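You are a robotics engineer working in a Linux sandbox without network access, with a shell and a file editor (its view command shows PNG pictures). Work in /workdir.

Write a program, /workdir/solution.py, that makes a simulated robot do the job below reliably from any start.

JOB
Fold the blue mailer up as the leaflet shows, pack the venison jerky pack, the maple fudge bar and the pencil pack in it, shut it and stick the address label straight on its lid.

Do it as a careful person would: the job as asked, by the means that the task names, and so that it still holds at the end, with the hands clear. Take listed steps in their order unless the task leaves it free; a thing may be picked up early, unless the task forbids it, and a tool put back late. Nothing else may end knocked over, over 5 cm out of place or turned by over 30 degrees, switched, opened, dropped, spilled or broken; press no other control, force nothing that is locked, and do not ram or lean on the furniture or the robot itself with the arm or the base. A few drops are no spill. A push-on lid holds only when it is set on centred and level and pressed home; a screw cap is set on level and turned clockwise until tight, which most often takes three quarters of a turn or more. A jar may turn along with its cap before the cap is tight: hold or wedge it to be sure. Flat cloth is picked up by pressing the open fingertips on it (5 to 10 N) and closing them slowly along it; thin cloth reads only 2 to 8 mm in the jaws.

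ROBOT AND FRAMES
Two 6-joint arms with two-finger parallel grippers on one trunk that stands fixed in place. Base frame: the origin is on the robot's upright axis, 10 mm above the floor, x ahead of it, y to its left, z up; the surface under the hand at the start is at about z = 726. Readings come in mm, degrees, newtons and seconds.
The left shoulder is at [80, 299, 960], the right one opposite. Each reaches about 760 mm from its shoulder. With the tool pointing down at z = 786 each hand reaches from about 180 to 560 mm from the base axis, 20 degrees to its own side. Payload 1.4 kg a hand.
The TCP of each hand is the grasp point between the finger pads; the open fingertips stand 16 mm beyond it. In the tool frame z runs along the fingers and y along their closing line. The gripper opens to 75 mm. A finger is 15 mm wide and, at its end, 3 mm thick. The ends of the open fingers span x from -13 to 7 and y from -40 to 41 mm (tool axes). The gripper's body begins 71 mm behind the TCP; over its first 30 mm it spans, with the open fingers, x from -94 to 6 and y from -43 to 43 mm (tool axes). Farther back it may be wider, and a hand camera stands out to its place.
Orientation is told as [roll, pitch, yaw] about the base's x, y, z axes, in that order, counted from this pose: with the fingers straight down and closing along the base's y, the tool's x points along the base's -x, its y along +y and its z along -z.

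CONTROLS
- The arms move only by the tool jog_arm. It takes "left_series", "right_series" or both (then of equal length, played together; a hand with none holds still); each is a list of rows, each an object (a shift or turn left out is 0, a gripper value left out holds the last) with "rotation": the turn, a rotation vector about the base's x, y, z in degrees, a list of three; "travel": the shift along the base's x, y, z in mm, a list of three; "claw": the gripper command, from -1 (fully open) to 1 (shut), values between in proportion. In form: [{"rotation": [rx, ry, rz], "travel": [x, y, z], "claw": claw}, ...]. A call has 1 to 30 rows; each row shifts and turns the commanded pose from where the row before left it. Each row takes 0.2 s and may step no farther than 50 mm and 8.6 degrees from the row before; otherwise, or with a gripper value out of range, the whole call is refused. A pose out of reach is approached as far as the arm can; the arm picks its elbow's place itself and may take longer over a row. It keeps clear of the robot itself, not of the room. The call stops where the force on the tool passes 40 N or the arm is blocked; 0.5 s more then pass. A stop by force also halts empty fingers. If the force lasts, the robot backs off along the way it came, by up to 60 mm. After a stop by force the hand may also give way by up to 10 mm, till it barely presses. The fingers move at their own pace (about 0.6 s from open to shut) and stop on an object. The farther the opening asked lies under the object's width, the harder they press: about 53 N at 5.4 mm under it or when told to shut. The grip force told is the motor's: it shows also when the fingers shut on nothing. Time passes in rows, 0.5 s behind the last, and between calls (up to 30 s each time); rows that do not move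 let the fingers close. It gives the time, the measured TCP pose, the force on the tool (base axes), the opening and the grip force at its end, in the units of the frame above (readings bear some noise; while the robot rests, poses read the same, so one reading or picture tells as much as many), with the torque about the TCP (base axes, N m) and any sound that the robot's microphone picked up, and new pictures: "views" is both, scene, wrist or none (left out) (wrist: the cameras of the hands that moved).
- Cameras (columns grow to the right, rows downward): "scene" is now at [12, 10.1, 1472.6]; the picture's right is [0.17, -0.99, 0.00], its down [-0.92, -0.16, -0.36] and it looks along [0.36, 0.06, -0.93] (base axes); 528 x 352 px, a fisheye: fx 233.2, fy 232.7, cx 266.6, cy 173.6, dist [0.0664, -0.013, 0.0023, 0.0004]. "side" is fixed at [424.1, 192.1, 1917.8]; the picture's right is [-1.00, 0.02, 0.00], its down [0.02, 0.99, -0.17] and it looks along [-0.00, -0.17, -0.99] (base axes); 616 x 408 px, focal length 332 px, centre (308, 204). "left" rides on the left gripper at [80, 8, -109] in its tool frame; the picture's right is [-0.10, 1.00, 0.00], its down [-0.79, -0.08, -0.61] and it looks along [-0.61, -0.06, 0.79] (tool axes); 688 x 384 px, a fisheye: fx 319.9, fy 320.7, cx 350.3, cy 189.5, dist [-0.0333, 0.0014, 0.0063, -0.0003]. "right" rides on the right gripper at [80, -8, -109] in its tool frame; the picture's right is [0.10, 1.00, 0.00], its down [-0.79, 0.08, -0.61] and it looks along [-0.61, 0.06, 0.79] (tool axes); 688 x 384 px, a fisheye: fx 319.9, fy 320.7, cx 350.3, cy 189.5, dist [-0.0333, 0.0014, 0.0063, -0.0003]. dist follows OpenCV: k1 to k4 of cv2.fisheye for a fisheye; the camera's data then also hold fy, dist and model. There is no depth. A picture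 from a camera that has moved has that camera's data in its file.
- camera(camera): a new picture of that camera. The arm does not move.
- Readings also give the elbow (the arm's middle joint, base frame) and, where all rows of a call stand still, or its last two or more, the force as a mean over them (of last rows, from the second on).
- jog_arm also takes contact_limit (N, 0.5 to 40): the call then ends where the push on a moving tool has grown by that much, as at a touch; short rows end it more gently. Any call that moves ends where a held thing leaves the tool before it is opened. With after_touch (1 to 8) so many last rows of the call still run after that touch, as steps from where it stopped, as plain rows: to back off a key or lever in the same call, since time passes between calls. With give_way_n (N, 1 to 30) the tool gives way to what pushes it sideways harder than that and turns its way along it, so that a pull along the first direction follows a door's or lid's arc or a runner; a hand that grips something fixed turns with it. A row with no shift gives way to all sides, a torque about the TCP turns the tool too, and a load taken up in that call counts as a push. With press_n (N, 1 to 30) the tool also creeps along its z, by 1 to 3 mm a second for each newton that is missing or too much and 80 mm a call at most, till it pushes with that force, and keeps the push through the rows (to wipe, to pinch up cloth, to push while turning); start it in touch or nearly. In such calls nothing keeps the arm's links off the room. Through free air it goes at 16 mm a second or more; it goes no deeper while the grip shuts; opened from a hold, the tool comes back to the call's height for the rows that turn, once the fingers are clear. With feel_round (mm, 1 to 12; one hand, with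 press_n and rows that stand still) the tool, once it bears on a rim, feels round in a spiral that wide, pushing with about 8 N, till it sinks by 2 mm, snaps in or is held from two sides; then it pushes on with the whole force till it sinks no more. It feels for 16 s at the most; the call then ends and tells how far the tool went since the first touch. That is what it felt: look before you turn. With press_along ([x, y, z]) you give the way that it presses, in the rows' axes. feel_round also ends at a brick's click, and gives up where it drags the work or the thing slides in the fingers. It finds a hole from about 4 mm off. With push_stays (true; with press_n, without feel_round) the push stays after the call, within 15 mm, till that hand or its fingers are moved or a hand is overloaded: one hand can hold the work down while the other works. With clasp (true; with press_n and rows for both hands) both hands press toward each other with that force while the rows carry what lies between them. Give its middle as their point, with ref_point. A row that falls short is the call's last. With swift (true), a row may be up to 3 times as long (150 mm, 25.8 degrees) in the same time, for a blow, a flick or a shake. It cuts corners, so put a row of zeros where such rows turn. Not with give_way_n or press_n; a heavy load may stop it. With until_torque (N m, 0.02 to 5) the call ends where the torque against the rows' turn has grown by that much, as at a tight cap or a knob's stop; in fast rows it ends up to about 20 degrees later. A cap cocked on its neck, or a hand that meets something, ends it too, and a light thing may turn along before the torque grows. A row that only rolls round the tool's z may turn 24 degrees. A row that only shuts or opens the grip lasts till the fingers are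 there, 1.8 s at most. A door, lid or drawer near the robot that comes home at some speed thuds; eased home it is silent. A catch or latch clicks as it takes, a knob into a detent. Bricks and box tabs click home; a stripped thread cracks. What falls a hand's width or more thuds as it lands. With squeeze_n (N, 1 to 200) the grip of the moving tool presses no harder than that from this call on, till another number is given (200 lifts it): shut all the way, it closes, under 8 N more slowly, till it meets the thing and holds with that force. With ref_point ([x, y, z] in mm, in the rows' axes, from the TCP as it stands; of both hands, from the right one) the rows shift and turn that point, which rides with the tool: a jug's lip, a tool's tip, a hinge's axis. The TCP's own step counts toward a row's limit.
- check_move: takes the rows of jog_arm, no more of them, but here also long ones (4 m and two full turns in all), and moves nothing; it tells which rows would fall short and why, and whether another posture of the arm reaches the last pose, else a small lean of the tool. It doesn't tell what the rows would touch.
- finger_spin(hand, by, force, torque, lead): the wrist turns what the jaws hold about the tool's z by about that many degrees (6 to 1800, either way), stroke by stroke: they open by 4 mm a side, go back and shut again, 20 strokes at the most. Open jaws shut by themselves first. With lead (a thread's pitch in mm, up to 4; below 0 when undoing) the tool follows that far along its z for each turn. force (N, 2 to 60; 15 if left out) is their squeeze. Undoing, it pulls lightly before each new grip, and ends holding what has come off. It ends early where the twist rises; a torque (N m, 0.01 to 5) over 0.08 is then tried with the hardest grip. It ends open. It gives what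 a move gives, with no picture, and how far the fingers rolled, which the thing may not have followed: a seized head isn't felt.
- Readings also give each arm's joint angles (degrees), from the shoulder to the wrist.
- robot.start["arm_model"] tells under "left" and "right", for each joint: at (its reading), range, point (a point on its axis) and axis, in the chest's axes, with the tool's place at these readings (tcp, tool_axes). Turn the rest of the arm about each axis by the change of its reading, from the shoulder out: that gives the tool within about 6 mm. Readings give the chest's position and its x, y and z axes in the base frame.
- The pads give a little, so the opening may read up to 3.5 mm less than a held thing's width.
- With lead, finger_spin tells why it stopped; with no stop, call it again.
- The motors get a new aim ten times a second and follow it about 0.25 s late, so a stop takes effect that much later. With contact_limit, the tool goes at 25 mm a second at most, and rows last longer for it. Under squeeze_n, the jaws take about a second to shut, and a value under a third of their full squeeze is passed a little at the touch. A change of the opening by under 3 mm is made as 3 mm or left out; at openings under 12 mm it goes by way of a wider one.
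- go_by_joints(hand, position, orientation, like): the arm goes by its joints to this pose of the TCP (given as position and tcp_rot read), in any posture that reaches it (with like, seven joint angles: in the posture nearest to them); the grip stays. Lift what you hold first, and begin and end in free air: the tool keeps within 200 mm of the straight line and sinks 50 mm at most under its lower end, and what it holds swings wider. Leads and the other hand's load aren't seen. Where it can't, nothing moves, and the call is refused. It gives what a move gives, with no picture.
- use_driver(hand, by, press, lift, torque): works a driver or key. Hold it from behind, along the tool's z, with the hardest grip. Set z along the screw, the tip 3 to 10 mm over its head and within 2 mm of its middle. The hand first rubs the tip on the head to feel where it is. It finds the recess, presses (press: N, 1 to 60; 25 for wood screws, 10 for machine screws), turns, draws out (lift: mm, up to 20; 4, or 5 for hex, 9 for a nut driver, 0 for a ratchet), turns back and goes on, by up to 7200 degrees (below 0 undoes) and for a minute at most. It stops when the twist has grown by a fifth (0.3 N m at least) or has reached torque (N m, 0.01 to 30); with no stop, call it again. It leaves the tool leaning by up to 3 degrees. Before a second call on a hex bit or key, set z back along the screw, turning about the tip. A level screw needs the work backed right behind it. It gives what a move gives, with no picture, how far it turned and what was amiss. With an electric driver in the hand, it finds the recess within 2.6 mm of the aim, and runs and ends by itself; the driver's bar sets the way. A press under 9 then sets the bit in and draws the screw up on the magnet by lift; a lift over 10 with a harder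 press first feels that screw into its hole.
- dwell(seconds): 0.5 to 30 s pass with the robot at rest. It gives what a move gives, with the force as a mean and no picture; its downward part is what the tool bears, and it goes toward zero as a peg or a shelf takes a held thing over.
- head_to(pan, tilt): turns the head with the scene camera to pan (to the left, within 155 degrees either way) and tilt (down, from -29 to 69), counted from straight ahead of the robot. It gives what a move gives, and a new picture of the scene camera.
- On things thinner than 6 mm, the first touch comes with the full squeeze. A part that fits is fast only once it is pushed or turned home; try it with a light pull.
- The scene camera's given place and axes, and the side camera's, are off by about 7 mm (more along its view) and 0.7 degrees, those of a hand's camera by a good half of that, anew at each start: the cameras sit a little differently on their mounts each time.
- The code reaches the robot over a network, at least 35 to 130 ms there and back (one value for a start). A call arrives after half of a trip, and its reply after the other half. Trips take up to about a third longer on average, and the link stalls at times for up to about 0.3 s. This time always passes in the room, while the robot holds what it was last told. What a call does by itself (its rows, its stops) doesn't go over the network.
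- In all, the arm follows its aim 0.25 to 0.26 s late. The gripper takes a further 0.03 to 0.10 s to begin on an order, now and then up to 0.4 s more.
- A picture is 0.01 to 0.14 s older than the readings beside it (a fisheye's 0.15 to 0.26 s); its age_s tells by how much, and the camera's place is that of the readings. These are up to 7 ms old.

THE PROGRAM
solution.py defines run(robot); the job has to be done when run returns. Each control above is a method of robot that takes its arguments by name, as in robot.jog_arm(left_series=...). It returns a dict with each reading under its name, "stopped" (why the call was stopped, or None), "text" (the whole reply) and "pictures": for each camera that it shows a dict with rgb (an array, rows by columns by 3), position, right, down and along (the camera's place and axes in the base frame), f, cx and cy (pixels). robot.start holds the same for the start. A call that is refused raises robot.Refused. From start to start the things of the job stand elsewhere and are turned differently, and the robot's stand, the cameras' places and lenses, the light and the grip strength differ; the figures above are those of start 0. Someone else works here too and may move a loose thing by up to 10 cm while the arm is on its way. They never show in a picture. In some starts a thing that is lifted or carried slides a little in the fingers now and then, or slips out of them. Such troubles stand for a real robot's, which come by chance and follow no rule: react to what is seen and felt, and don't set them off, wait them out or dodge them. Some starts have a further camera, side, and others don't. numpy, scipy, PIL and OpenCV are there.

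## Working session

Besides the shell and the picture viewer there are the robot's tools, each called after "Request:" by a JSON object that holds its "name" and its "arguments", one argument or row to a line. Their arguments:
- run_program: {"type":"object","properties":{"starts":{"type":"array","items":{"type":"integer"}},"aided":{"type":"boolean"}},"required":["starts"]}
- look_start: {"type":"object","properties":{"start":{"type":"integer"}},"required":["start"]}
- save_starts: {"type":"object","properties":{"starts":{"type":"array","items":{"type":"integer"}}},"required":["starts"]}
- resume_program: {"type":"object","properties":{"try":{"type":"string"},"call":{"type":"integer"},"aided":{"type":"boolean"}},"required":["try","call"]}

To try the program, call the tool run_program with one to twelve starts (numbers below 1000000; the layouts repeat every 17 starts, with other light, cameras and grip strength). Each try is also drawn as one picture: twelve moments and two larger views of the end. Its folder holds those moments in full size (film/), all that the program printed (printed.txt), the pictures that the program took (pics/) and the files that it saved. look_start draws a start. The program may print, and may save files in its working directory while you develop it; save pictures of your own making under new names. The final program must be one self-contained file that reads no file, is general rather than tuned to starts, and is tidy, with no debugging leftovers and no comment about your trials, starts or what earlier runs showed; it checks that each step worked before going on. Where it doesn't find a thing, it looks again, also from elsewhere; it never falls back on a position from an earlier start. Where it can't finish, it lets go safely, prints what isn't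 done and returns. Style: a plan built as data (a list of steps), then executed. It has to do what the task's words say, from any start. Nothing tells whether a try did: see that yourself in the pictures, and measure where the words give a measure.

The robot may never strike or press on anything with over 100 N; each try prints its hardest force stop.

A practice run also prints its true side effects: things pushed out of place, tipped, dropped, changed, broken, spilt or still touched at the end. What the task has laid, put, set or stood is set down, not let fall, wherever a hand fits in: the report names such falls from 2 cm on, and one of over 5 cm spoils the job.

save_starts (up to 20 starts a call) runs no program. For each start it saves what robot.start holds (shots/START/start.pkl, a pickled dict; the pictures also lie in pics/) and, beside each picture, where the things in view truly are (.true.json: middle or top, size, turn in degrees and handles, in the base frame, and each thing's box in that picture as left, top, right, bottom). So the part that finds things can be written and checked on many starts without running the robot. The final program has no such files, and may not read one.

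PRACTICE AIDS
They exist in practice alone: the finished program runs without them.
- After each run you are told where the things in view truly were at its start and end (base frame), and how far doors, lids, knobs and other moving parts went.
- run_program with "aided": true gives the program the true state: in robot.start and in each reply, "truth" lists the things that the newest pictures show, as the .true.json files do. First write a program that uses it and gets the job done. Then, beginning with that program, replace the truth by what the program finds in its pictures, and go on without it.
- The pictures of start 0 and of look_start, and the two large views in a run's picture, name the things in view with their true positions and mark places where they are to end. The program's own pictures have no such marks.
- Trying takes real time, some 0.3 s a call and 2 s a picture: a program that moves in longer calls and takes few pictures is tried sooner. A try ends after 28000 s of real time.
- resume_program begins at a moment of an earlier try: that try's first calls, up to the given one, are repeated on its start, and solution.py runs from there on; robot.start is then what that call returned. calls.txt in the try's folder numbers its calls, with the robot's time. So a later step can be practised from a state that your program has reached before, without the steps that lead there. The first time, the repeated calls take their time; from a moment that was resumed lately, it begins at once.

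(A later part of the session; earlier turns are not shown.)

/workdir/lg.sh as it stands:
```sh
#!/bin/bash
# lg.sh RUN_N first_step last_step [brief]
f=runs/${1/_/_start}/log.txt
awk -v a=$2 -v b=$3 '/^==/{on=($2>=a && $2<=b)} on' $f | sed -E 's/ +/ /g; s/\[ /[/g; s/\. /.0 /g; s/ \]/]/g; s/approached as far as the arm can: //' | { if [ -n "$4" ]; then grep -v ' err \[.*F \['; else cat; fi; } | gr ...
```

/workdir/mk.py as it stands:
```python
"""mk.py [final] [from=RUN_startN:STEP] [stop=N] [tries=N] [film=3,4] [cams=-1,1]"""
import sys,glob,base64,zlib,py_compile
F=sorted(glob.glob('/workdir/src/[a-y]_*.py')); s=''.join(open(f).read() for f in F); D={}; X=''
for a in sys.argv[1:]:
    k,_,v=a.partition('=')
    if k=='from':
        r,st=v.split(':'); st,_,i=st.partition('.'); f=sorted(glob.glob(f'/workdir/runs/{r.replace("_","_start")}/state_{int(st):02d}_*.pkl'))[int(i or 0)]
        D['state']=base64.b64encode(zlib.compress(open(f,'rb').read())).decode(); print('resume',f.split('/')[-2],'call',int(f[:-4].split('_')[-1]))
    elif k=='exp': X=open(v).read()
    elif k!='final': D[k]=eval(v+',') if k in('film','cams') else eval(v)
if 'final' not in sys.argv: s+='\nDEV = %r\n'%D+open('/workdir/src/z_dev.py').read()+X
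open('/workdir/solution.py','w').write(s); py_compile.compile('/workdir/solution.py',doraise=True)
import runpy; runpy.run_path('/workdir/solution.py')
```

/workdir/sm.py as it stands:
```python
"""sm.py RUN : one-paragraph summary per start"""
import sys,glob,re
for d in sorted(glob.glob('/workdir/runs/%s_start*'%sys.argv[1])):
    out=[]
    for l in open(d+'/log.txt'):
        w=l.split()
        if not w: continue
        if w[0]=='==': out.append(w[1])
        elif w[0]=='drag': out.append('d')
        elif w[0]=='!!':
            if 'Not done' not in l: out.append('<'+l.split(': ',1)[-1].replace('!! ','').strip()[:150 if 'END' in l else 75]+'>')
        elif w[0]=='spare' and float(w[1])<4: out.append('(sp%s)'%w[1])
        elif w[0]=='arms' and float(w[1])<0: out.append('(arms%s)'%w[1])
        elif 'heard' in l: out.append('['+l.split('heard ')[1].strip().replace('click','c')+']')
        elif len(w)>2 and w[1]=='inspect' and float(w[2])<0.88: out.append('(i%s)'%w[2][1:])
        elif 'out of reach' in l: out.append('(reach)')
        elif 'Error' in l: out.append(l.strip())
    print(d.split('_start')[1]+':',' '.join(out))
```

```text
truly, parts that move: blue mailer front wall turns from 90 (shut) to 0 (open) degrees: 0 at the start, 0 to 149.3 on the way, 89.4 at the end; blue mailer right front ear turns from 90 (shut) to 0 (open) degrees: -0 at the start, -36.5 to 143.3 on the way, 89.5 at the end; blue mailer right outer wall turns from 90 (shut) to 0 (open) degrees: -0 at the start, -0 to 90.3 on the way, 89.6 at the end; blue mailer right wall top turns from 90 (shut) to 0 (open) degrees: 0 at the start, 0 to 99.3 on the way, 92 at the end; blue mailer left front ear turns from 90 (shut) to 0 (open) degrees: -0 at the start, -36.5 to 143.3 on the way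, 89.5 at the end; blue mailer right inner wall turns from 90 (shut) to 0 (open) degrees: 0 at the start, 0 to 106.7 on the way, 87.5 at the end; blue mailer back wall turns from 90 (shut) to 0 (open) degrees: -0 at the start, -0 to 91 on the way, 91 at the end; blue mailer right back ear turns from 90 (shut) to 0 (open) degrees: 0 at the start, 0 to 150.7 on the way, 89.5 at the end

start 2061: the program ran to its end; ended at 894 s after 449 calls; force stops 0; side effects: none; picture: runs/097_start2061/film.png
truly, at the start (base frame, mm): blue mailer middle [418.0, 33.0, 732.0], turned -85.0 degrees; venison jerky pack middle [652.0, 446.0, 743.0], turned 113.0 degrees; blue mailer inside top [422.0, 34.0, 734.0], turned -85.0 degrees; maple fudge bar middle [577.0, 417.0, 743.0], turned 111.0 degrees; pencil pack middle [502.0, 389.0, 743.0], turned 109.0 degrees; address label middle [393.0, -334.0, 806.0], turned -126.0 degrees; label feeder middle [425.0, -358.0, 768.0], turned -126.0 degrees; blue mailer left inner wall middle [400.0, 247.0, 732.0], turned to 0.0 degrees (shut 90.0, open 0.0); blue mailer left wall top middle [403.0, 208.0, 732.0], turned to 0.0 degrees (shut 90.0, open 0.0); blue mailer left front ear middle [314.0, 146.0, 732.0], turned to -0.0 degrees (shut 90.0, open 0.0); blue mailer left outer wall middle [407.0, 168.0, 732.0], turned to -0.0 degrees (shut 90.0, open 0.0); blue mailer left back ear middle [501.0, 162.0, 732.0], turned to 0.0 degrees (shut 90.0, open 0.0); blue mailer right inner wall middle [435.0, -180.0, 732.0], turned to 0.0 degrees (shut 90.0, open 0.0); blue mailer front wall middle [323.0, 25.0, 732.0], turned to -0.0 degrees (shut 90.0, open 0.0); treat tray middle [577.0, 417.0, 735.0], turned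 111.0 degrees; blue mailer right wall top middle [432.0, -141.0, 732.0], turned to 0.0 degrees (shut 90.0, open 0.0)
truly, at the end (base frame, mm): blue mailer middle [423.0, 17.0, 732.0], turned -82.0 degrees; venison jerky pack middle [430.0, 17.0, 758.0], turned 99.0 degrees; blue mailer inside top [427.0, 18.0, 734.0], turned -82.0 degrees; maple fudge bar middle [429.0, 16.0, 742.0], turned 98.0 degrees; pencil pack middle [429.0, 22.0, 774.0], turned -81.0 degrees; address label middle [421.0, -4.0, 805.0], turned -81.0 degrees; label feeder middle [425.0, -358.0, 768.0], turned -126.0 degrees; blue mailer left wall top middle [409.0, 111.0, 805.0], turned to 90.1 degrees (shut 90.0, open 0.0); blue mailer right wall top middle [437.0, -77.0, 805.0], turned to 92.1 degrees (shut 90.0, open 0.0); treat tray middle [577.0, 418.0, 735.0], turned 111.0 degrees; blue mailer right front ear middle [404.0, -82.0, 768.0], turned to 89.5 degrees (shut 90.0, open 0.0); blue mailer left outer wall middle [409.0, 115.0, 769.0], turned to 89.6 degrees (shut 90.0, open 0.0); blue mailer right outer wall middle [437.0, -80.0, 769.0], turned to 89.6 degrees (shut 90.0, open 0.0); blue mailer left back ear middle [441.0, 116.0, 767.0], turned to 89.5 degrees (shut 90.0, open 0.0); blue mailer left lid wing middle [412.0, 104.0, 776.0], turned to 89.2 degrees (shut 90.0, open 0.0); blue mailer left inner wall middle [410.0, 108.0, 769.0], turned to 89.3 degrees (shut 90.0, open 0.0)
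truly, parts that move: blue mailer left inner wall turns from 90 (shut) to 0 (open) degrees: 0 at the start, 0 to 110.7 on the way, 89.3 at the end; blue mailer left wall top turns from 90 (shut) to 0 (open) degrees: 0 at the start, 0 to 91.3 on the way, 90.1 at the end; blue mailer left front ear turns from 90 (shut) to 0 (open) degrees: -0 at the start, -30.7 to 143.6 on the way, 89.5 at the end; blue mailer left outer wall turns from 90 (shut) to 0 (open) degrees: -0 at the start, -0 to 90.3 on the way, 89.6 at the end; blue mailer left back ear turns from 90 (shut) to 0 (open) degrees: 0 at the start, 0 to 147.9 on the way, 89.5 at the end; blue mailer right inner wall turns from 90 (shut) to 0 (open) degrees: 0 at the start, 0 to 106.9 on the way, 87.3 at the end; blue mailer front wall turns from 90 (shut) to 0 (open) degrees: -0 at the start, -0 to 148 on the way, 89.3 at the end; blue mailer right wall top turns from 90 (shut) to 0 (open) degrees: 0 at the start, 0 to 99.2 on the way, 92.1 at the end
```

```bash
cd /workdir && python3 sm.py 097 | cut -c1-420
```

```text
2034: 0 1 2 3 4 5 5 6 7 8 9 d [c, c] 11 [c, c] 13 14 15 16 d 17 18 19 21 <END t922 clicks 2 ven[-1, 7, 9] y0 t0 map[0, 5, 25] y-1 t0 pen[0, 8, 41] y0 t0 add[23, -2, 72] y-1 t2>
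2039: 0 1 d 2 3 4 d d 5 6 7 8 9 d [c, c] 11 d [c, c] 13 14 15 16 <the mailer is not where it was> 16 17 18 19 21 d <the right hand does not hold the address label> 21 <END t1042 clicks 2 ven[0, 6, 9] y0 t0 map[0, 6, 25] y0 t0 pen[-2, 5, 41] y0 t0 add[22, 2, 72] y-3 t2>
2040: 0 1 2 3 d 4 5 6 7 8 9 [c, c] 11 [c, c] 13 14 15 16 d 17 18 19 21 d <END t943 clicks 2 ven[-4, 7, 10] y0 t0 map[-5, 7, 26] y0 t0 pen[-1, 5, 42] y0 t0 add[22, 0, 73] y-1 t2>
2043: 0 1 2 3 d 4 5 6 7 8 9 d [c, c] 11 d [c, c] 13 14 15 16 d 17 18 19 21 d <END t990 clicks 2 ven[-7, 7, 9] y0 t0 map[-5, 5, 25] y0 t0 pen[-4, 5, 41] y0 t0 add[24, -1, 72] y-1 t2>
2045: 0 1 2 3 4 d 5 6 7 8 9 d [c, c] 11 [c, c] 13 14 15 16 d 17 18 19 21 d <END t955 clicks 2 ven[0, 7, 10] y0 t0 map[1, 4, 26] y0 t0 pen[1, 5, 42] y0 t0 add[26, 2, 73] y0 t2>
2049: 0 1 d 2 3 4 5 6 7 8 9 [c, c] 11 [c, c] 13 14 15 15 16 d 17 18 19 21 <END t932 clicks 2 ven[-1, 9, 10] y0 t0 map[-1, 7, 26] y0 t0 pen[-1, 8, 42] y0 t0 add[21, -3, 73] y0 t2>
2052: 0 1 d d 2 d 3 d 4 d 5 6 7 8 9 d [c, c] (i.84) 11 d [c, c] 13 14 15 16 d 17 18 19 21 <END t1088 clicks 2 ven[3, 4, 10] y0 t0 map[4, 3, 26] y0 t0 pen[3, 2, 42] y0 t0 add[26, -5, 73] y-1 t2>
2053: 0 1 2 d 3 4 5 6 7 d 8 9 d [c, c] (reach) <settle left 265 [ 0.7 -2.4 -0. ]> 11 [c, c] 13 14 15 16 d 17 18 19 21 d <END t964 clicks 2 ven[2, 5, 9] y-1 t0 map[-3, 5, 25] y0 t0 pen[-2, 7, 41] y0 t0 add[27, -1, 72] y-1 t2>
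2055: 0 1 2 3 4 d 5 6 7 8 9 [c, c] <settle right 249 [-21.1  -7.5 -15.6]> 11 [c, c] 13 14 15 15 16 17 18 19 21 <END t903 clicks 2 ven[0, 7, 10] y0 t0 map[0, 6, 26] y-1 t0 pen[0, 4, 42] y-1 t0 add[24, -4, 72] y-1 t2>
2061: 0 1 2 3 4 5 6 7 8 9 [c, c] (reach) <settle left 233 [ 0.7  2.1 -3.6]> 11 [c, c] 13 13 13 15 16 17 18 19 21 <END t894 clicks 2 ven[0, 6, 26] y1 t0 map[1, 5, 10] y0 t0 pen[-4, 6, 42] y1 t0 add[20, -4, 73] y1 t2>
```

```bash
cd /workdir; ./lg.sh 097_2039 21 21 | grep -B13 -A3 -m1 '!!' | cut -c1-150; echo; ./lg.sh 097_2055 9 9 | grep -B7 -A3 -m1 '!! settle' | cut -c1-150; grep -n "^ *24[6-9]\|^ *250" runs/097_start2055/calls.txt | cut -c1-160
```

```text
 483 t944 l [-82.9 26.0 70.9] err [1.3 4.1 -11.1] F [-4.7 -4.6 10.5] g 0.0
 483 t944 r [52.2 75.9 74.7] err [-0.0 -5.1 -7.3] F [-2.3 5.2 6.0] g 0.0
 484 t945 l [-83.2 21.0 108.2] err [1.0 -0.8 -18.8] F [0.1 0.2 -2.5] g 0.0
 484 t945 r [52.5 76.7 116.8] err [0.3 -4.2 -10.2] F [2.4 -1.6 -1.8] g 0.0
 492 inspect 0.95 [446.3 -3.9 734.6 -82.3] err [-1.7 0.1 -2.4 -0.3] l 87/92 lfe 93/90 rbe 79/90 fit 0.92
 spare 30 lying 131
 494 spot addre r [-5.4 -5.2 0.3]
 495 t961 r [34.1 -75.2 39.0] err [-0.3 -0.7 -1.6] F [-0.0 -1.1 2.1] g 40.0
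 496 spot addre r [-4.1 -4.8 0.6]
 497 addr[372, -407, 812] y-106 t0
 497 t967 r [-1.2 -20.7 10.6] err [-1.2 -1.6 -0.3] F [1.6 1.9 -1.4] g 23.9
 498 t968 r [377.8 -171.7 84.5] err [-1.4 -0.9 -0.4] F [0.8 0.8 -0.7] g 0.0
 499 t969 r [377.8 -171.7 84.5] err [-1.4 -0.9 -0.4] F [2.3 0.7 -1.5] g 0.0
!! stick the address label on the lid: the right hand does not hold the address label
 501 t972 r [370.9 -171.4 88.5] err [-1.4 -0.9 -0.4] F [2.0 0.1 -0.4] g 0.0
 502 t974 r [394.1 326.1 894.1] err [-0.3 -0.2 1.0] F [-2.8 -1.0 0.8] g 0.0
 508 inspect 0.95 [446.1 -4.0 734.6 -82.2] err [-1.9 0.0 -2.4 -0.2] l 85/92 lfe 93/90 rbe 78/90 fit 0.92

 244 t480 l [-93.4 1.8 9.3] err [2.6 -0.2 0.3] F [-1.5 -3.9 5.2] g 17.7
 245 t482 l [-90.4 -44.0 79.4] err [2.0 1.2 0.8] F [-2.3 -2.5 1.7] g 14.8
 246 llw=1
 246 t485 l [-96.5 -4.0 108.8] err [-1.5 -0.0 -1.2] F [0.7 1.1 -1.4] g 29.9
 247 blue[433, -2, 730] y-89 t0 rbe=88
 247 t487 r [87.2 29.8 114.5] err [-7.8 20.5 13.3] F [-0.4 1.0 -1.9] g 14.2
 248 bw=90 fw=88
!! settle right 249 [-21.1 -7.5 -15.6]
 254 inspect 0.95 [431.7 -0.2 727.1 -89.5] err [-1.3 1.8 -1.9 -0.5] fit 0.97
246:246 484.9 s jog_arm
247:247 487.3 s jog_arm
248:248 490.8 s jog_arm
249:249 494.4 s jog_arm
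250:250 495.2 s go_by_joints
```

```bash
cd /workdir && diff -r src /tmp/src_097 | head; python3 mk.py final && wc solution.py && grep -n "truth\|open(\|pickle\|imwrite\|savez\|import " solution.py | head -30
```

```text
  2217  13514 111731 solution.py
6:import itertools
7:import re
8:from collections import namedtuple
9:from contextlib import suppress
10:from functools import lru_cache, partial
12:import cv2
13:import numpy as np
14:from scipy.ndimage import distance_transform_edt, map_coordinates
15:from scipy.optimize import least_squares, minimize
16:from scipy.spatial import cKDTree
17:from scipy.spatial.distance import cdist
18:from scipy.spatial.transform import Rotation
556:        """The mm that a posture leaves to the joints' ends and to the robot's body, in truth and as the robot reads it."""
```

```bash
cd /workdir && cat mk.py && tail -80 solution.py
```

```text
"""mk.py [final] [from=RUN_startN:STEP] [stop=N] [tries=N] [film=3,4] [cams=-1,1]"""
import sys,glob,base64,zlib,py_compile
F=sorted(glob.glob('/workdir/src/[a-y]_*.py')); s=''.join(open(f).read() for f in F); D={}; X=''
for a in sys.argv[1:]:
    k,_,v=a.partition('=')
    if k=='from':
        r,st=v.split(':'); st,_,i=st.partition('.'); f=sorted(glob.glob(f'/workdir/runs/{r.replace("_","_start")}/state_{int(st):02d}_*.pkl'))[int(i or 0)]
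        D['state']=base64.b64encode(zlib.compress(open(f,'rb').read())).decode(); print('resume',f.split('/')[-2],'call',int(f[:-4].split('_')[-1]))
    elif k=='exp': X=open(v).read()
    elif k!='final': D[k]=eval(v+',') if k in('film','cams') else eval(v)
if 'final' not in sys.argv: s+='\nDEV = %r\n'%D+open('/workdir/src/z_dev.py').read()+X
open('/workdir/solution.py','w').write(s); py_compile.compile('/workdir/solution.py',doraise=True)
import runpy; runpy.run_path('/workdir/solution.py')
    def raising(angle, jaws, **more):
        return aim._replace(at=end(angle, 28) + rot_x(30) @ [0, jaws / 2 + 1, -16], **more)

    return [*approach(LABEL, aim, frame, 60),
            go(aim._replace(pace=15), *[raising(angle, aim.jaws, pace=4) for angle in (0, 18, 36)],
               raising(60, 0, rows=3)._replace(jaws=24), pause(aim.side, 0.4), frame=frame),
            take(LABEL, aim, frame, 200, ONE_LABEL),
            go(*[Aim(aim.side, [0, v, z], pace=3) for v, z in ((-18, 19), (-10, 29), (0, 54), (0, 100))], frame=frame)]


def lay_label(aim):
    """Lower the label till its far end lies on the lid, pin that end, let go, and press the rest down."""
    side, spots = aim.side, [np.array([LABEL_U, v, 76]) for v in (30, 0, -30)]

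    def holding(v, z, lean=30, **more):
        return Aim(side, [LABEL_U, v, z], rot_x(lean) @ aim.rot, point=aim.point, **more)

    return [fly(holding(-30, 180, 15), load=[(-25, 0, 50, 45)]),
            fly(Aim(-side, [-side * 90, 10, 140], hold_rot(-side * 90, 0, -side * 30), 0, CORNER)),
            holds(side, ONE_LABEL, "the label"), peek(-side),
            go(holding(-21, 121), holding(-23, 102, pace=4), holding(-26, 90, pace=3)),
            go(Aim(-side, spots[0] + 25 * UP)), press(-side, spots[0], 8),
            release(holding(-26, 93, jaws=12, rows=4)),
            go(holding(-70, 103, pace=4), holding(-85, 125), holding(-85, 150, 15)._replace(at=[side * 140, -70, 150])),
            *[some for last, spot in zip(spots, spots[1:]) for some in (
                lift_off(-side, last, 20), press(-side, spot, 8), go(pause(-side, 0.6)))],
            lift_off(-side, spots[-1], 60)]


def stick_label(job):
    if job.taken:
        return lay_label(job.taken.aim)
    if LABEL not in job.places:
        return [look_for(LABEL)]
    frame = job.places[LABEL]
    side = nearer_hand(frame)
    aim, _ = job.easiest([Aim(side, np.array([0, -50, -2]), hold_rot(-side * 90, 30, side * tilt), 40, [-8, 0, 16])
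                          for tilt in (35, 28, 42, 20, 12)], frame, 130)
    return peel_label(aim, frame) + lay_label(aim)


def is_labelled(job):
    frame = job.belief.frame
    where, yaws = region(frame, [-55, -20], [55, 20]), frame.yaw + np.arange(-24, 25, 8)
    labels = [find_label(view, job.belief.table + LABEL_LEVEL, where, yaws) for view in job.views]
    return any(label and abs(wrap(label.yaw - frame.yaw)) < 10 for label in labels)


LABEL_U = 20
UPRIGHT, SHUT = (82, 98), {"lid": (85, 100), "tuck": (70, 125)}
WINGS_IN = Step("lead the lid's wings into the box", lower_lid, {"lid": (32, 100), **{("wing", side): (72, 150) for side in SIDES}})
FLAP_IN = Step("tuck the flap in", tuck_in, {"lid": (72, 100), "tuck": (75, 125)}, rests_on=[WINGS_IN])
PLAN = [
    Step("find the blank and learn the arms' errors", lambda job: [calibrate()], test=lambda job: "calibrated" in job.facts),
    Step("lift the front wall's edge", start_front, {"front": (10, 120)}, sweeps=front_edge(40)),
    Step("fold the front wall up", fold_front, {"front": (82, 105), **{("front ear", side): (-60, 120) for side in SIDES}},
         sweeps=front_edge(90)),
    *[Step(f"fold the {NAME[side]} front ear in", partial(fold_front_ear, side), {("front ear", side): (70, 110)})
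      for side in (RIGHT, LEFT)],
    *[step for side in (RIGHT, LEFT) for step in (
        Step(f"lift the {NAME[side]} back ear's edge", partial(start_back_ear, side), {("back ear", side): (10, 120)}),
        Step(f"fold the {NAME[side]} back ear in", partial(fold_back_ear, side), {("back ear", side): (70, 110)}))],
    Step("fold the back wall and the left wall", fold_left_wall, {"back": UPRIGHT, ("outer", LEFT): UPRIGHT}),
    Step("click the left wall's two tabs home", partial(press_tabs, LEFT), test=partial(is_seated, LEFT), vital=False),
    Step("fold the right wall", fold_right_wall, {("outer", RIGHT): UPRIGHT}),
    Step("click the right wall's two tabs home", partial(press_tabs, RIGHT), test=partial(is_seated, RIGHT), vital=False),
    *[Step(f"pack the {pack.name}", partial(pack_in, pack), test=partial(is_packed, pack)) for pack in PACKS],
    WINGS_IN,
    Step("crease the tuck flap", crease_tuck, {"lid": (30, 100), "tuck": (14, 140)}, rests_on=[WINGS_IN]),
    Step("bend the tuck flap farther", curl_tuck, {"lid": (30, 100), "tuck": (33, 140)}, vital=False),
    FLAP_IN,
    Step("press the lid shut", press_lid, SHUT, rests_on=[WINGS_IN, FLAP_IN]),
    Step("stick the address label on the lid", stick_label, test=is_labelled),
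    Step("leave the lid shut", press_lid, SHUT, rests_on=[WINGS_IN, FLAP_IN]),
]


def run(robot):
    for step in Job(robot).perform(PLAN):
        print("Not done:", step.name)
```

```bash
cd /workdir && cp solution.py /tmp/solution_final_v1.py && md5sum solution.py
```

```text
9705fab6c5ca4cb74f6f3d6343858ebb  solution.py
```

Request:
{"name": "run_program", "arguments": {
  "starts": [3000,3001,3002,3003,3004,3005,3006,3007,3008,3009,3010,3011]
}}

```text
start 3000: the program ran to its end; ended at 1007 s after 496 calls; force stops 0; side effects: none; picture: runs/098_start3000/film.png
truly, at the start (base frame, mm): blue mailer middle [438.0, -55.0, 735.0], turned -113.0 degrees; venison jerky pack middle [423.0, 403.0, 746.0], turned 164.0 degrees; blue mailer inside top [442.0, -56.0, 737.0], turned -113.0 degrees; maple fudge bar middle [398.0, 326.0, 746.0], turned 162.0 degrees; pencil pack middle [374.0, 250.0, 746.0], turned 160.0 degrees; address label middle [448.0, -411.0, 809.0], turned -120.0 degrees; treat tray middle [398.0, 326.0, 738.0], turned 162.0 degrees; blue mailer left front ear middle [399.0, 94.0, 735.0], turned to -0.0 degrees (shut 90.0, open 0.0); label feeder middle [484.0, -431.0, 771.0], turned -120.0 degrees; blue mailer left inner wall middle [522.0, 142.0, 735.0], turned to 0.0 degrees (shut 90.0, open 0.0); blue mailer right inner wall middle [354.0, -252.0, 735.0], turned to 0.0 degrees (shut 90.0, open 0.0); blue mailer left wall top middle [507.0, 106.0, 735.0], turned to 0.0 degrees (shut 90.0, open 0.0); blue mailer left outer wall middle [491.0, 69.0, 735.0], turned to -0.0 degrees (shut 90.0, open 0.0); blue mailer front wall middle [351.0, -17.0, 735.0], turned to 0.0 degrees (shut 90.0, open 0.0); blue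 mailer right wall top middle [369.0, -215.0, 735.0], turned to 0.0 degrees (shut 90.0, open 0.0); blue mailer right outer wall middle [385.0, -179.0, 735.0], turned to -0.0 degrees (shut 90.0, open 0.0)
truly, at the end (base frame, mm): blue mailer middle [419.0, -70.0, 735.0], turned -75.0 degrees; venison jerky pack middle [427.0, -70.0, 745.0], turned 106.0 degrees; blue mailer inside top [423.0, -69.0, 737.0], turned -75.0 degrees; maple fudge bar middle [426.0, -72.0, 761.0], turned 106.0 degrees; pencil pack middle [427.0, -71.0, 777.0], turned 106.0 degrees; address label middle [418.0, -89.0, 808.0], turned -75.0 degrees; label feeder middle [484.0, -431.0, 771.0], turned -120.0 degrees; treat tray middle [398.0, 326.0, 738.0], turned 162.0 degrees; blue mailer left wall top middle [394.0, 22.0, 808.0], turned to 93.2 degrees (shut 90.0, open 0.0); blue mailer right wall top middle [444.0, -162.0, 808.0], turned to 90.9 degrees (shut 90.0, open 0.0); blue mailer left back ear middle [425.0, 30.0, 770.0], turned to 89.5 degrees (shut 90.0, open 0.0); blue mailer left outer wall middle [393.0, 25.0, 772.0], turned to 89.6 degrees (shut 90.0, open 0.0); blue mailer right front ear middle [413.0, -171.0, 771.0], turned to 89.5 degrees (shut 90.0, open 0.0); blue mailer left lid wing middle [397.0, 15.0, 779.0], turned to 89.2 degrees (shut 90.0, open 0.0); blue mailer left inner wall middle [395.0, 18.0, 772.0], turned to 86.2 degrees (shut 90.0, open 0.0); blue mailer right outer wall middle [445.0, -165.0, 772.0], turned to 89.6 degrees (shut 90.0, open 0.0)
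truly, parts that move: blue mailer left front ear turns from 90 (shut) to 0 (open) degrees: -0 at the start, -27.7 to 143.5 on the way, 89.5 at the end; blue mailer left inner wall turns from 90 (shut) to 0 (open) degrees: 0 at the start, 0 to 109.1 on the way, 86.2 at the end; blue mailer right inner wall turns from 90 (shut) to 0 (open) degrees: 0 at the start, 0 to 106.1 on the way, 88.6 at the end; blue mailer left wall top turns from 90 (shut) to 0 (open) degrees: 0 at the start, 0 to 94.1 on the way, 93.2 at the end; blue mailer left outer wall turns from 90 (shut) to 0 (open) degrees: -0 at the start, -0 to 90.3 on the way, 89.6 at the end; blue mailer front wall turns from 90 (shut) to 0 (open) degrees: 0 at the start, 0 to 146.7 on the way, 89.3 at the end; blue mailer right wall top turns from 90 (shut) to 0 (open) degrees: 0 at the start, 0 to 99.2 on the way, 90.9 at the end; blue mailer right outer wall turns from 90 (shut) to 0 (open) degrees: -0 at the start, -0 to 90.3 on the way, 89.6 at the end

start 3001: the program ran to its end; ended at 943 s after 476 calls; force stops 0; side effects: none; picture: runs/098_start3001/film.png
truly, at the start (base frame, mm): blue mailer middle [424.0, -51.0, 745.0], turned -81.0 degrees; venison jerky pack middle [502.0, 323.0, 755.0], turned -91.0 degrees; blue mailer inside top [428.0, -50.0, 746.0], turned -81.0 degrees; maple fudge bar middle [582.0, 319.0, 755.0], turned -93.0 degrees; pencil pack middle [662.0, 315.0, 755.0], turned -95.0 degrees; address label middle [437.0, -420.0, 818.0], turned -116.0 degrees; label feeder middle [474.0, -438.0, 781.0], turned -116.0 degrees; blue mailer right inner wall middle [459.0, -262.0, 745.0], turned to 0.0 degrees (shut 90.0, open 0.0); blue mailer right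 front ear middle [351.0, -186.0, 745.0], turned to -0.0 degrees (shut 90.0, open 0.0); blue mailer right wall top middle [452.0, -223.0, 745.0], turned to 0.0 degrees (shut 90.0, open 0.0); blue mailer right outer wall middle [446.0, -184.0, 745.0], turned to -0.0 degrees (shut 90.0, open 0.0); blue mailer left inner wall middle [390.0, 160.0, 745.0], turned to 0.0 degrees (shut 90.0, open 0.0); treat tray middle [582.0, 319.0, 748.0], turned -93.0 degrees; blue mailer left wall top middle [396.0, 122.0, 745.0], turned to 0.0 degrees (shut 90.0, open 0.0); blue mailer front wall middle [330.0, -66.0, 745.0], turned to 0.0 degrees (shut 90.0, open 0.0); blue mailer right back ear middle [537.0, -155.0, 745.0], turned to 0.0 degrees (shut 90.0, open 0.0)
truly, at the end (base frame, mm): blue mailer middle [422.0, -22.0, 745.0], turned -89.0 degrees; venison jerky pack middle [431.0, -20.0, 754.0], turned 91.0 degrees; blue mailer inside top [426.0, -22.0, 746.0], turned -89.0 degrees; maple fudge bar middle [430.0, -19.0, 770.0], turned -90.0 degrees; pencil pack middle [431.0, -23.0, 786.0], turned 90.0 degrees; address label middle [419.0, -44.0, 817.0], turned -89.0 degrees; label feeder middle [474.0, -438.0, 781.0], turned -116.0 degrees; blue mailer left wall top middle [420.0, 73.0, 818.0], turned to 91.2 degrees (shut 90.0, open 0.0); blue mailer right wall top middle [424.0, -117.0, 818.0], turned to 90.8 degrees (shut 90.0, open 0.0); treat tray middle [582.0, 319.0, 748.0], turned -93.0 degrees; blue mailer right outer wall middle [424.0, -121.0, 782.0], turned to 89.6 degrees (shut 90.0, open 0.0); blue mailer left outer wall middle [420.0, 76.0, 782.0], turned to 89.6 degrees (shut 90.0, open 0.0); blue mailer right front ear middle [391.0, -118.0, 780.0],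 turned to 89.5 degrees (shut 90.0, open 0.0); blue mailer left front ear middle [387.0, 72.0, 780.0], turned to 89.5 degrees (shut 90.0, open 0.0); blue mailer right lid wing middle [425.0, -110.0, 788.0], turned to 89.2 degrees (shut 90.0, open 0.0); blue mailer right inner wall middle [424.0, -114.0, 782.0], turned to 88.7 degrees (shut 90.0, open 0.0)
truly, parts that move: blue mailer right inner wall turns from 90 (shut) to 0 (open) degrees: 0 at the start, 0 to 106.8 on the way, 88.7 at the end; blue mailer right front ear turns from 90 (shut) to 0 (open) degrees: -0 at the start, -38.8 to 143.7 on the way, 89.5 at the end; blue mailer right wall top turns from 90 (shut) to 0 (open) degrees: 0 at the start, 0 to 98.8 on the way, 90.8 at the end; blue mailer right outer wall turns from 90 (shut) to 0 (open) degrees: -0 at the start, -0 to 90.3 on the way, 89.6 at the end; blue mailer left inner wall turns from 90 (shut) to 0 (open) degrees: 0 at the start, 0 to 109.6 on the way, 88.3 at the end; blue mailer left wall top turns from 90 (shut) to 0 (open) degrees: 0 at the start, 0 to 93.2 on the way, 91.2 at the end; blue mailer front wall turns from 90 (shut) to 0 (open) degrees: 0 at the start, 0 to 149.9 on the way, 89.3 at the end; blue mailer right back ear turns from 90 (shut) to 0 (open) degrees: 0 at the start, 0 to 145.6 on the way, 89.5 at the end

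start 3002: the program ran to its end; ended at 948 s after 479 calls; force stops 0; side effects: none; picture: runs/098_start3002/film.png
truly, at the start (base frame, mm): blue mailer middle [439.0, -34.0, 736.0], turned -80.0 degrees; venison jerky pack middle [525.0, 415.0, 746.0], turned 120.0 degrees; blue mailer inside top [443.0, -33.0, 737.0], turned -80.0 degrees; maple fudge bar middle [454.0, 378.0, 746.0], turned 118.0 degrees; pencil pack middle [383.0, 341.0, 746.0], turned 116.0 degrees; address label middle [376.0, -412.0, 809.0], turned -98.0 degrees; label feeder middle [416.0, -418.0, 772.0], turned -98.0 degrees; blue mailer right inner wall middle [475.0, -245.0, 736.0], turned to 0.0 degrees (shut 90.0, open 0.0); treat tray middle [454.0, 378.0, 739.0], turned 118.0 degrees; blue mailer right wall top middle [469.0, -206.0, 736.0], turned to 0.0 degrees (shut 90.0, open 0.0); blue mailer right front ear middle [367.0, -169.0, 736.0], turned to -0.0 degrees (shut 90.0, open 0.0); blue mailer right outer wall middle [462.0, -167.0, 736.0], turned to -0.0 degrees (shut 90.0, open 0.0); blue mailer right back ear middle [552.0, -138.0, 736.0], turned to 0.0 degrees (shut 90.0, open 0.0)
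truly, at the end (base frame, mm): blue mailer middle [414.0, -7.0, 736.0], turned -87.0 degrees; venison jerky pack middle [421.0, -7.0, 745.0], turned 93.0 degrees; blue mailer inside top [418.0, -7.0, 737.0], turned -87.0 degrees; maple fudge bar middle [420.0, 0.0, 761.0], turned -87.0 degrees; pencil pack middle [419.0, 0.0, 777.0], turned -87.0 degrees; address label middle [408.0, -30.0, 808.0], turned -88.0 degrees; label feeder middle [416.0, -418.0, 772.0], turned -98.0 degrees; treat tray middle [454.0, 378.0, 739.0], turned 118.0 degrees; blue mailer left wall top middle [409.0, 88.0, 809.0], turned to 89.6 degrees (shut 90.0, open 0.0); blue mailer right wall top middle [419.0, -102.0, 809.0], turned to 91.3 degrees (shut 90.0, open 0.0); blue mailer left outer wall middle [409.0, 91.0, 773.0], turned to 89.6 degrees (shut 90.0, open 0.0); blue mailer right outer wall middle [419.0, -106.0, 773.0], turned to 89.6 degrees (shut 90.0, open 0.0); blue mailer right front ear middle [386.0, -104.0, 771.0], turned to 89.5 degrees (shut 90.0, open 0.0); blue mailer left front ear middle [376.0, 86.0, 771.0], turned to 89.5 degrees (shut 90.0, open 0.0); blue mailer left lid wing middle [411.0, 80.0, 779.0], turned to 89.2 degrees (shut 90.0, open 0.0); blue mailer left inner wall middle [409.0, 84.0, 773.0], turned to 89.8 degrees (shut 90.0, open 0.0)
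truly, parts that move: blue mailer right inner wall turns from 90 (shut) to 0 (open) degrees: 0 at the start, 0 to 106.8 on the way, 88.2 at the end; blue mailer right wall top turns from 90 (shut) to 0 (open) degrees: 0 at the start, 0 to 98 on the way, 91.3 at the end; blue mailer right front ear turns from 90 (shut) to 0 (open) degrees: -0 at the start, -40.9 to 143.6 on the way, 89.5 at the end; blue mailer right outer wall turns from 90 (shut) to 0 (open) degrees: -0 at the start, -0 to 90.3 on the way, 89.6 at the end; blue mailer right back ear turns from 90 (shut) to 0 (open) degrees: 0 at the start, 0 to 148.7 on the way, 89.5 at the end; blue mailer left outer wall turns from 90 (shut) to 0 (open) degrees: -0 at the start, -0.1 to 90.3 on the way, 89.6 at the end; blue mailer left wall top turns from 90 (shut) to 0 (open) degrees: 0 at the start, 0 to 92.6 on the way, 89.6 at the end; blue mailer left inner wall turns from 90 (shut) to 0 (open) degrees: 0 at the start, 0 to 110.3 on the way, 89.8 at the end

start 3003: the program ran to its end; ended at 879 s after 450 calls; force stops 0; side effects: none; picture: runs/098_start3003/film.png
truly, at the start (base frame, mm): blue mailer middle [352.0, -4.0, 729.0], turned -89.0 degrees; venison jerky pack middle [437.0, 415.0, 740.0], turned -109.0 degrees; blue mailer inside top [356.0, -4.0, 731.0], turned -89.0 degrees; maple fudge bar middle [512.0, 386.0, 740.0], turned -111.0 degrees; pencil pack middle [586.0, 357.0, 740.0], turned -113.0 degrees; address label middle [381.0, -385.0, 803.0], turned -88.0 degrees; blue mailer left inner wall middle [348.0, 210.0, 729.0], turned to 0.0 degrees (shut 90.0, open 0.0); blue mailer front wall middle [256.0, -6.0, 729.0], turned to 0.0 degrees (shut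 90.0, open 0.0); blue mailer left wall top middle [348.0, 171.0, 729.0], turned to 0.0 degrees (shut 90.0, open 0.0); blue mailer right front ear middle [260.0, -127.0, 729.0], turned to -0.0 degrees (shut 90.0, open 0.0); blue mailer left outer wall middle [349.0, 131.0, 729.0], turned to -0.0 degrees (shut 90.0, open 0.0); blue mailer right outer wall middle [354.0, -139.0, 729.0], turned to -0.0 degrees (shut 90.0, open 0.0); blue mailer left back ear middle [443.0, 119.0, 729.0], turned to 0.0 degrees (shut 90.0, open 0.0); blue mailer left front ear middle [255.0, 116.0, 729.0], turned to -0.0 degrees (shut 90.0, open 0.0); blue mailer right wall top middle [355.0, -179.0, 729.0], turned to 0.0 degrees (shut 90.0, open 0.0); blue mailer back wall middle [447.0, -2.0, 729.0], turned to -0.0 degrees (shut 90.0, open 0.0)
truly, at the end (base frame, mm): blue mailer middle [419.0, -13.0, 729.0], turned -90.0 degrees; venison jerky pack middle [426.0, -14.0, 739.0], turned 90.0 degrees; blue mailer inside top [423.0, -13.0, 731.0], turned -90.0 degrees; maple fudge bar middle [425.0, -13.0, 755.0], turned 90.0 degrees; pencil pack middle [428.0, -14.0, 771.0], turned 91.0 degrees; address label middle [418.0, -36.0, 802.0], turned -90.0 degrees; label feeder middle [422.0, -384.0, 765.0], turned -88.0 degrees; treat tray middle [512.0, 386.0, 732.0], turned -111.0 degrees; blue mailer right wall top middle [419.0, -109.0, 802.0], turned to 90.1 degrees (shut 90.0, open 0.0); blue mailer left wall top middle [419.0, 82.0, 802.0], turned to 87.8 degrees (shut 90.0, open 0.0); blue mailer right outer wall middle [419.0, -112.0, 766.0], turned to 89.6 degrees (shut 90.0, open 0.0); blue mailer right front ear middle [386.0, -109.0, 765.0], turned to 89.5 degrees (shut 90.0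, open 0.0); blue mailer left outer wall middle [419.0, 85.0, 766.0], turned to 89.6 degrees (shut 90.0, open 0.0); blue mailer left front ear middle [386.0, 82.0, 765.0], turned to 89.5 degrees (shut 90.0, open 0.0); blue mailer right lid wing middle [421.0, -101.0, 772.0], turned to 89.2 degrees (shut 90.0, open 0.0); blue mailer left lid wing middle [420.0, 74.0, 773.0], turned to 89.2 degrees (shut 90.0, open 0.0)
truly, parts that move: blue mailer left inner wall turns from 90 (shut) to 0 (open) degrees: 0 at the start, 0 to 111.1 on the way, 91.6 at the end; blue mailer front wall turns from 90 (shut) to 0 (open) degrees: 0 at the start, 0 to 147.4 on the way, 89.3 at the end; blue mailer left wall top turns from 90 (shut) to 0 (open) degrees: 0 at the start, 0 to 92.4 on the way, 87.8 at the end; blue mailer right front ear turns from 90 (shut) to 0 (open) degrees: -0 at the start, -28.6 to 143.8 on the way, 89.5 at the end; blue mailer left outer wall turns from 90 (shut) to 0 (open) degrees: -0 at the start, -0 to 90.3 on the way, 89.6 at the end; blue mailer right outer wall turns from 90 (shut) to 0 (open) degrees: -0 at the start, -0.2 to 90.3 on the way, 89.6 at the end; blue mailer left back ear turns from 90 (shut) to 0 (open) degrees: 0 at the start, 0 to 147.6 on the way, 89.5 at the end; blue mailer left front ear turns from 90 (shut) to 0 (open) degrees: -0 at the start, -28.6 to 143 on the way, 89.5 at the end

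start 3004: the program ran to its end; ended at 1104 s after 545 calls; force stops 0; side effects: none; picture: runs/098_start3004/film.png
truly, at the start (base frame, mm): blue mailer middle [262.0, -180.0, 728.0], turned -84.0 degrees; venison jerky pack middle [415.0, 198.0, 738.0], turned -14.0 degrees; blue mailer inside top [266.0, -179.0, 729.0], turned -84.0 degrees; maple fudge bar middle [437.0, 275.0, 738.0], turned -16.0 degrees; pencil pack middle [460.0, 352.0, 738.0], turned -18.0 degrees; address label middle [295.0, -488.0, 801.0], turned -96.0 degrees; blue mailer back wall middle [357.0, -169.0, 728.0], turned to -0.0 degrees (shut 90.0, open 0.0); blue mailer lid middle [450.0, -158.0, 728.0], turned to -0.0 degrees (shut 90.0, open 0.0); blue mailer right back ear middle [369.0, -290.0, 728.0], turned to 0.0 degrees (shut 90.0, open 0.0); blue mailer left back ear middle [342.0, -48.0, 728.0], turned to 0.0 degrees (shut 90.0, open 0.0); blue mailer right lid wing middle [463.0, -272.0, 728.0], turned to 0.0 degrees (shut 90.0, open 0.0); blue mailer left lid wing middle [437.0, -45.0, 728.0], turned to 0.0 degrees (shut 90.0, open 0.0); blue mailer right outer wall middle [277.0, -314.0, 728.0], turned to -0.0 degrees (shut 90.0, open 0.0); blue mailer left outer wall middle [247.0, -46.0, 728.0], turned to -0.0 degrees (shut 90.0, open 0.0); blue mailer tuck flap middle [540.0, -148.0, 728.0], turned to -0.0 degrees (shut 90.0, open 0.0); blue mailer front wall middle [167.0, -190.0, 728.0], turned to 0.0 degrees (shut 90.0, open 0.0)
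truly, at the end (base frame, mm): blue mailer middle [472.0, -5.0, 728.0], turned -82.0 degrees; venison jerky pack middle [478.0, -5.0, 737.0], turned -82.0 degrees; blue mailer inside top [476.0, -4.0, 729.0], turned -82.0 degrees; maple fudge bar middle [476.0, -5.0, 753.0], turned -82.0 degrees; pencil pack middle [476.0, -6.0, 769.0], turned -82.0 degrees; address label middle [471.0, -30.0, 800.0], turned -83.0 degrees; treat tray middle [437.0, 275.0, 731.0], turned -16.0 degrees; label feeder middle [335.0, -492.0, 764.0], turned -96.0 degrees; blue mailer left wall top middle [459.0, 90.0, 801.0], turned to 89.0 degrees (shut 90.0, open 0.0); blue mailer right wall top middle [486.0, -99.0, 801.0], turned to 90.4 degrees (shut 90.0, open 0.0); blue mailer right front ear middle [453.0, -103.0, 763.0], turned to 89.5 degrees (shut 90.0, open 0.0); blue mailer left outer wall middle [458.0, 93.0, 764.0], turned to 89.6 degrees (shut 90.0, open 0.0); blue mailer right outer wall middle [486.0, -102.0, 764.0], turned to 89.6 degrees (shut 90.0, open 0.0); blue mailer left front ear middle [426.0, 85.0, 763.0], turned to 89.5 degrees (shut 90.0, open 0.0); blue mailer left lid wing middle [461.0, 82.0, 771.0], turned to 89.2 degrees (shut 90.0, open 0.0); blue mailer left inner wall middle [459.0, 86.0, 765.0], turned to 90.5 degrees (shut 90.0, open 0.0)
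truly, parts that move: blue mailer back wall turns from 90 (shut) to 0 (open) degrees: -0 at the start, -0 to 91 on the way, 90.9 at the end; blue mailer lid turns from 90 (shut) to 0 (open) degrees: -0 at the start, -0.2 to 91.5 on the way, 91.4 at the end; blue mailer right back ear turns from 90 (shut) to 0 (open) degrees: 0 at the start, 0 to 148.6 on the way, 89.5 at the end; blue mailer left back ear turns from 90 (shut) to 0 (open) degrees: 0 at the start, 0 to 144.8 on the way, 89.5 at the end; blue mailer right lid wing turns from 90 (shut) to 0 (open) degrees: 0 at the start, -0.5 to 89.6 on the way, 89.2 at the end; blue mailer left lid wing turns from 90 (shut) to 0 (open) degrees: 0 at the start, -0.9 to 92.9 on the way, 89.2 at the end; blue mailer right outer wall turns from 90 (shut) to 0 (open) degrees: -0 at the start, -0.2 to 90.3 on the way, 89.6 at the end; blue mailer left outer wall turns from 90 (shut) to 0 (open) degrees: -0 at the start, -0 to 90.3 on the way, 89.6 at the end

start 3005: the program ran to its end; ended at 1000 s after 493 calls; force stops 0; side effects: none; picture: runs/098_start3005/film.png
truly, at the start (base frame, mm): blue mailer middle [439.0, -124.0, 740.0], turned -108.0 degrees; venison jerky pack middle [594.0, 281.0, 751.0], turned 102.0 degrees; blue mailer inside top [443.0, -125.0, 742.0], turned -108.0 degrees; maple fudge bar middle [515.0, 267.0, 751.0], turned 100.0 degrees; pencil pack middle [436.0, 253.0, 751.0], turned 98.0 degrees; address label middle [438.0, -474.0, 814.0], turned -105.0 degrees; blue mailer right front ear middle [312.0, -210.0, 740.0], turned to -0.0 degrees (shut 90.0, open 0.0); blue mailer front wall middle [348.0, -94.0, 740.0], turned to 0.0 degrees (shut 90.0, open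 0.0); blue mailer right outer wall middle [397.0, -252.0, 740.0], turned to -0.0 degrees (shut 90.0, open 0.0); blue mailer right wall top middle [384.0, -290.0, 740.0], turned to 0.0 degrees (shut 90.0, open 0.0); blue mailer right inner wall middle [372.0, -327.0, 740.0], turned to 0.0 degrees (shut 90.0, open 0.0); blue mailer left front ear middle [387.0, 21.0, 740.0], turned to -0.0 degrees (shut 90.0, open 0.0); blue mailer right back ear middle [490.0, -268.0, 740.0], turned to 0.0 degrees (shut 90.0, open 0.0); blue mailer back wall middle [530.0, -154.0, 740.0], turned to -0.0 degrees (shut 90.0, open 0.0); blue mailer left outer wall middle [481.0, 5.0, 740.0], turned to -0.0 degrees (shut 90.0, open 0.0); blue mailer left wall top middle [493.0, 42.0, 740.0], turned to 0.0 degrees (shut 90.0, open 0.0)
truly, at the end (base frame, mm): blue mailer middle [424.0, 18.0, 740.0], turned -88.0 degrees; venison jerky pack middle [432.0, 17.0, 750.0], turned 91.0 degrees; blue mailer inside top [428.0, 18.0, 742.0], turned -88.0 degrees; maple fudge bar middle [431.0, 20.0, 766.0], turned -89.0 degrees; pencil pack middle [433.0, 20.0, 782.0], turned -88.0 degrees; address label middle [425.0, -7.0, 813.0], turned -89.0 degrees; treat tray middle [515.0, 267.0, 743.0], turned 100.0 degrees; label feeder middle [477.0, -485.0, 776.0], turned -105.0 degrees; blue mailer left wall top middle [422.0, 114.0, 813.0], turned to 89.0 degrees (shut 90.0, open 0.0); blue mailer right wall top middle [427.0, -77.0, 813.0], turned to 90.8 degrees (shut 90.0, open 0.0); blue mailer left outer wall middle [422.0, 117.0, 777.0], turned to 89.6 degrees (shut 90.0, open 0.0); blue mailer right outer wall middle [427.0, -80.0, 777.0], turned to 89.6 degrees (shut 90.0, open 0.0); blue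 mailer right front ear middle [394.0, -78.0, 776.0], turned to 89.5 degrees (shut 90.0, open 0.0); blue mailer left front ear middle [389.0, 113.0, 776.0], turned to 89.5 degrees (shut 90.0, open 0.0); blue mailer left lid wing middle [423.0, 106.0, 784.0], turned to 89.2 degrees (shut 90.0, open 0.0); blue mailer left inner wall middle [422.0, 110.0, 778.0], turned to 90.4 degrees (shut 90.0, open 0.0)
truly, parts that move: blue mailer right front ear turns from 90 (shut) to 0 (open) degrees: -0 at the start, -27.9 to 143.7 on the way, 89.5 at the end; blue mailer front wall turns from 90 (shut) to 0 (open) degrees: 0 at the start, 0 to 147.2 on the way, 89.3 at the end; blue mailer right outer wall turns from 90 (shut) to 0 (open) degrees: -0 at the start, -0.1 to 90.3 on the way, 89.6 at the end; blue mailer right wall top turns from 90 (shut) to 0 (open) degrees: 0 at the start, 0 to 99.2 on the way, 90.8 at the end; blue mailer right inner wall turns from 90 (shut) to 0 (open) degrees: 0 at the start, -0.1 to 105.4 on the way, 88.7 at the end; blue mailer left front ear turns from 90 (shut) to 0 (open) degrees: -0 at the start, -27.9 to 143.5 on the way, 89.5 at the end; blue mailer right back ear turns from 90 (shut) to 0 (open) degrees: 0 at the start, 0 to 147.2 on the way, 89.5 at the end; blue mailer back wall turns from 90 (shut) to 0 (open) degrees: -0 at the start, -0 to 91.3 on the way, 91 at the end

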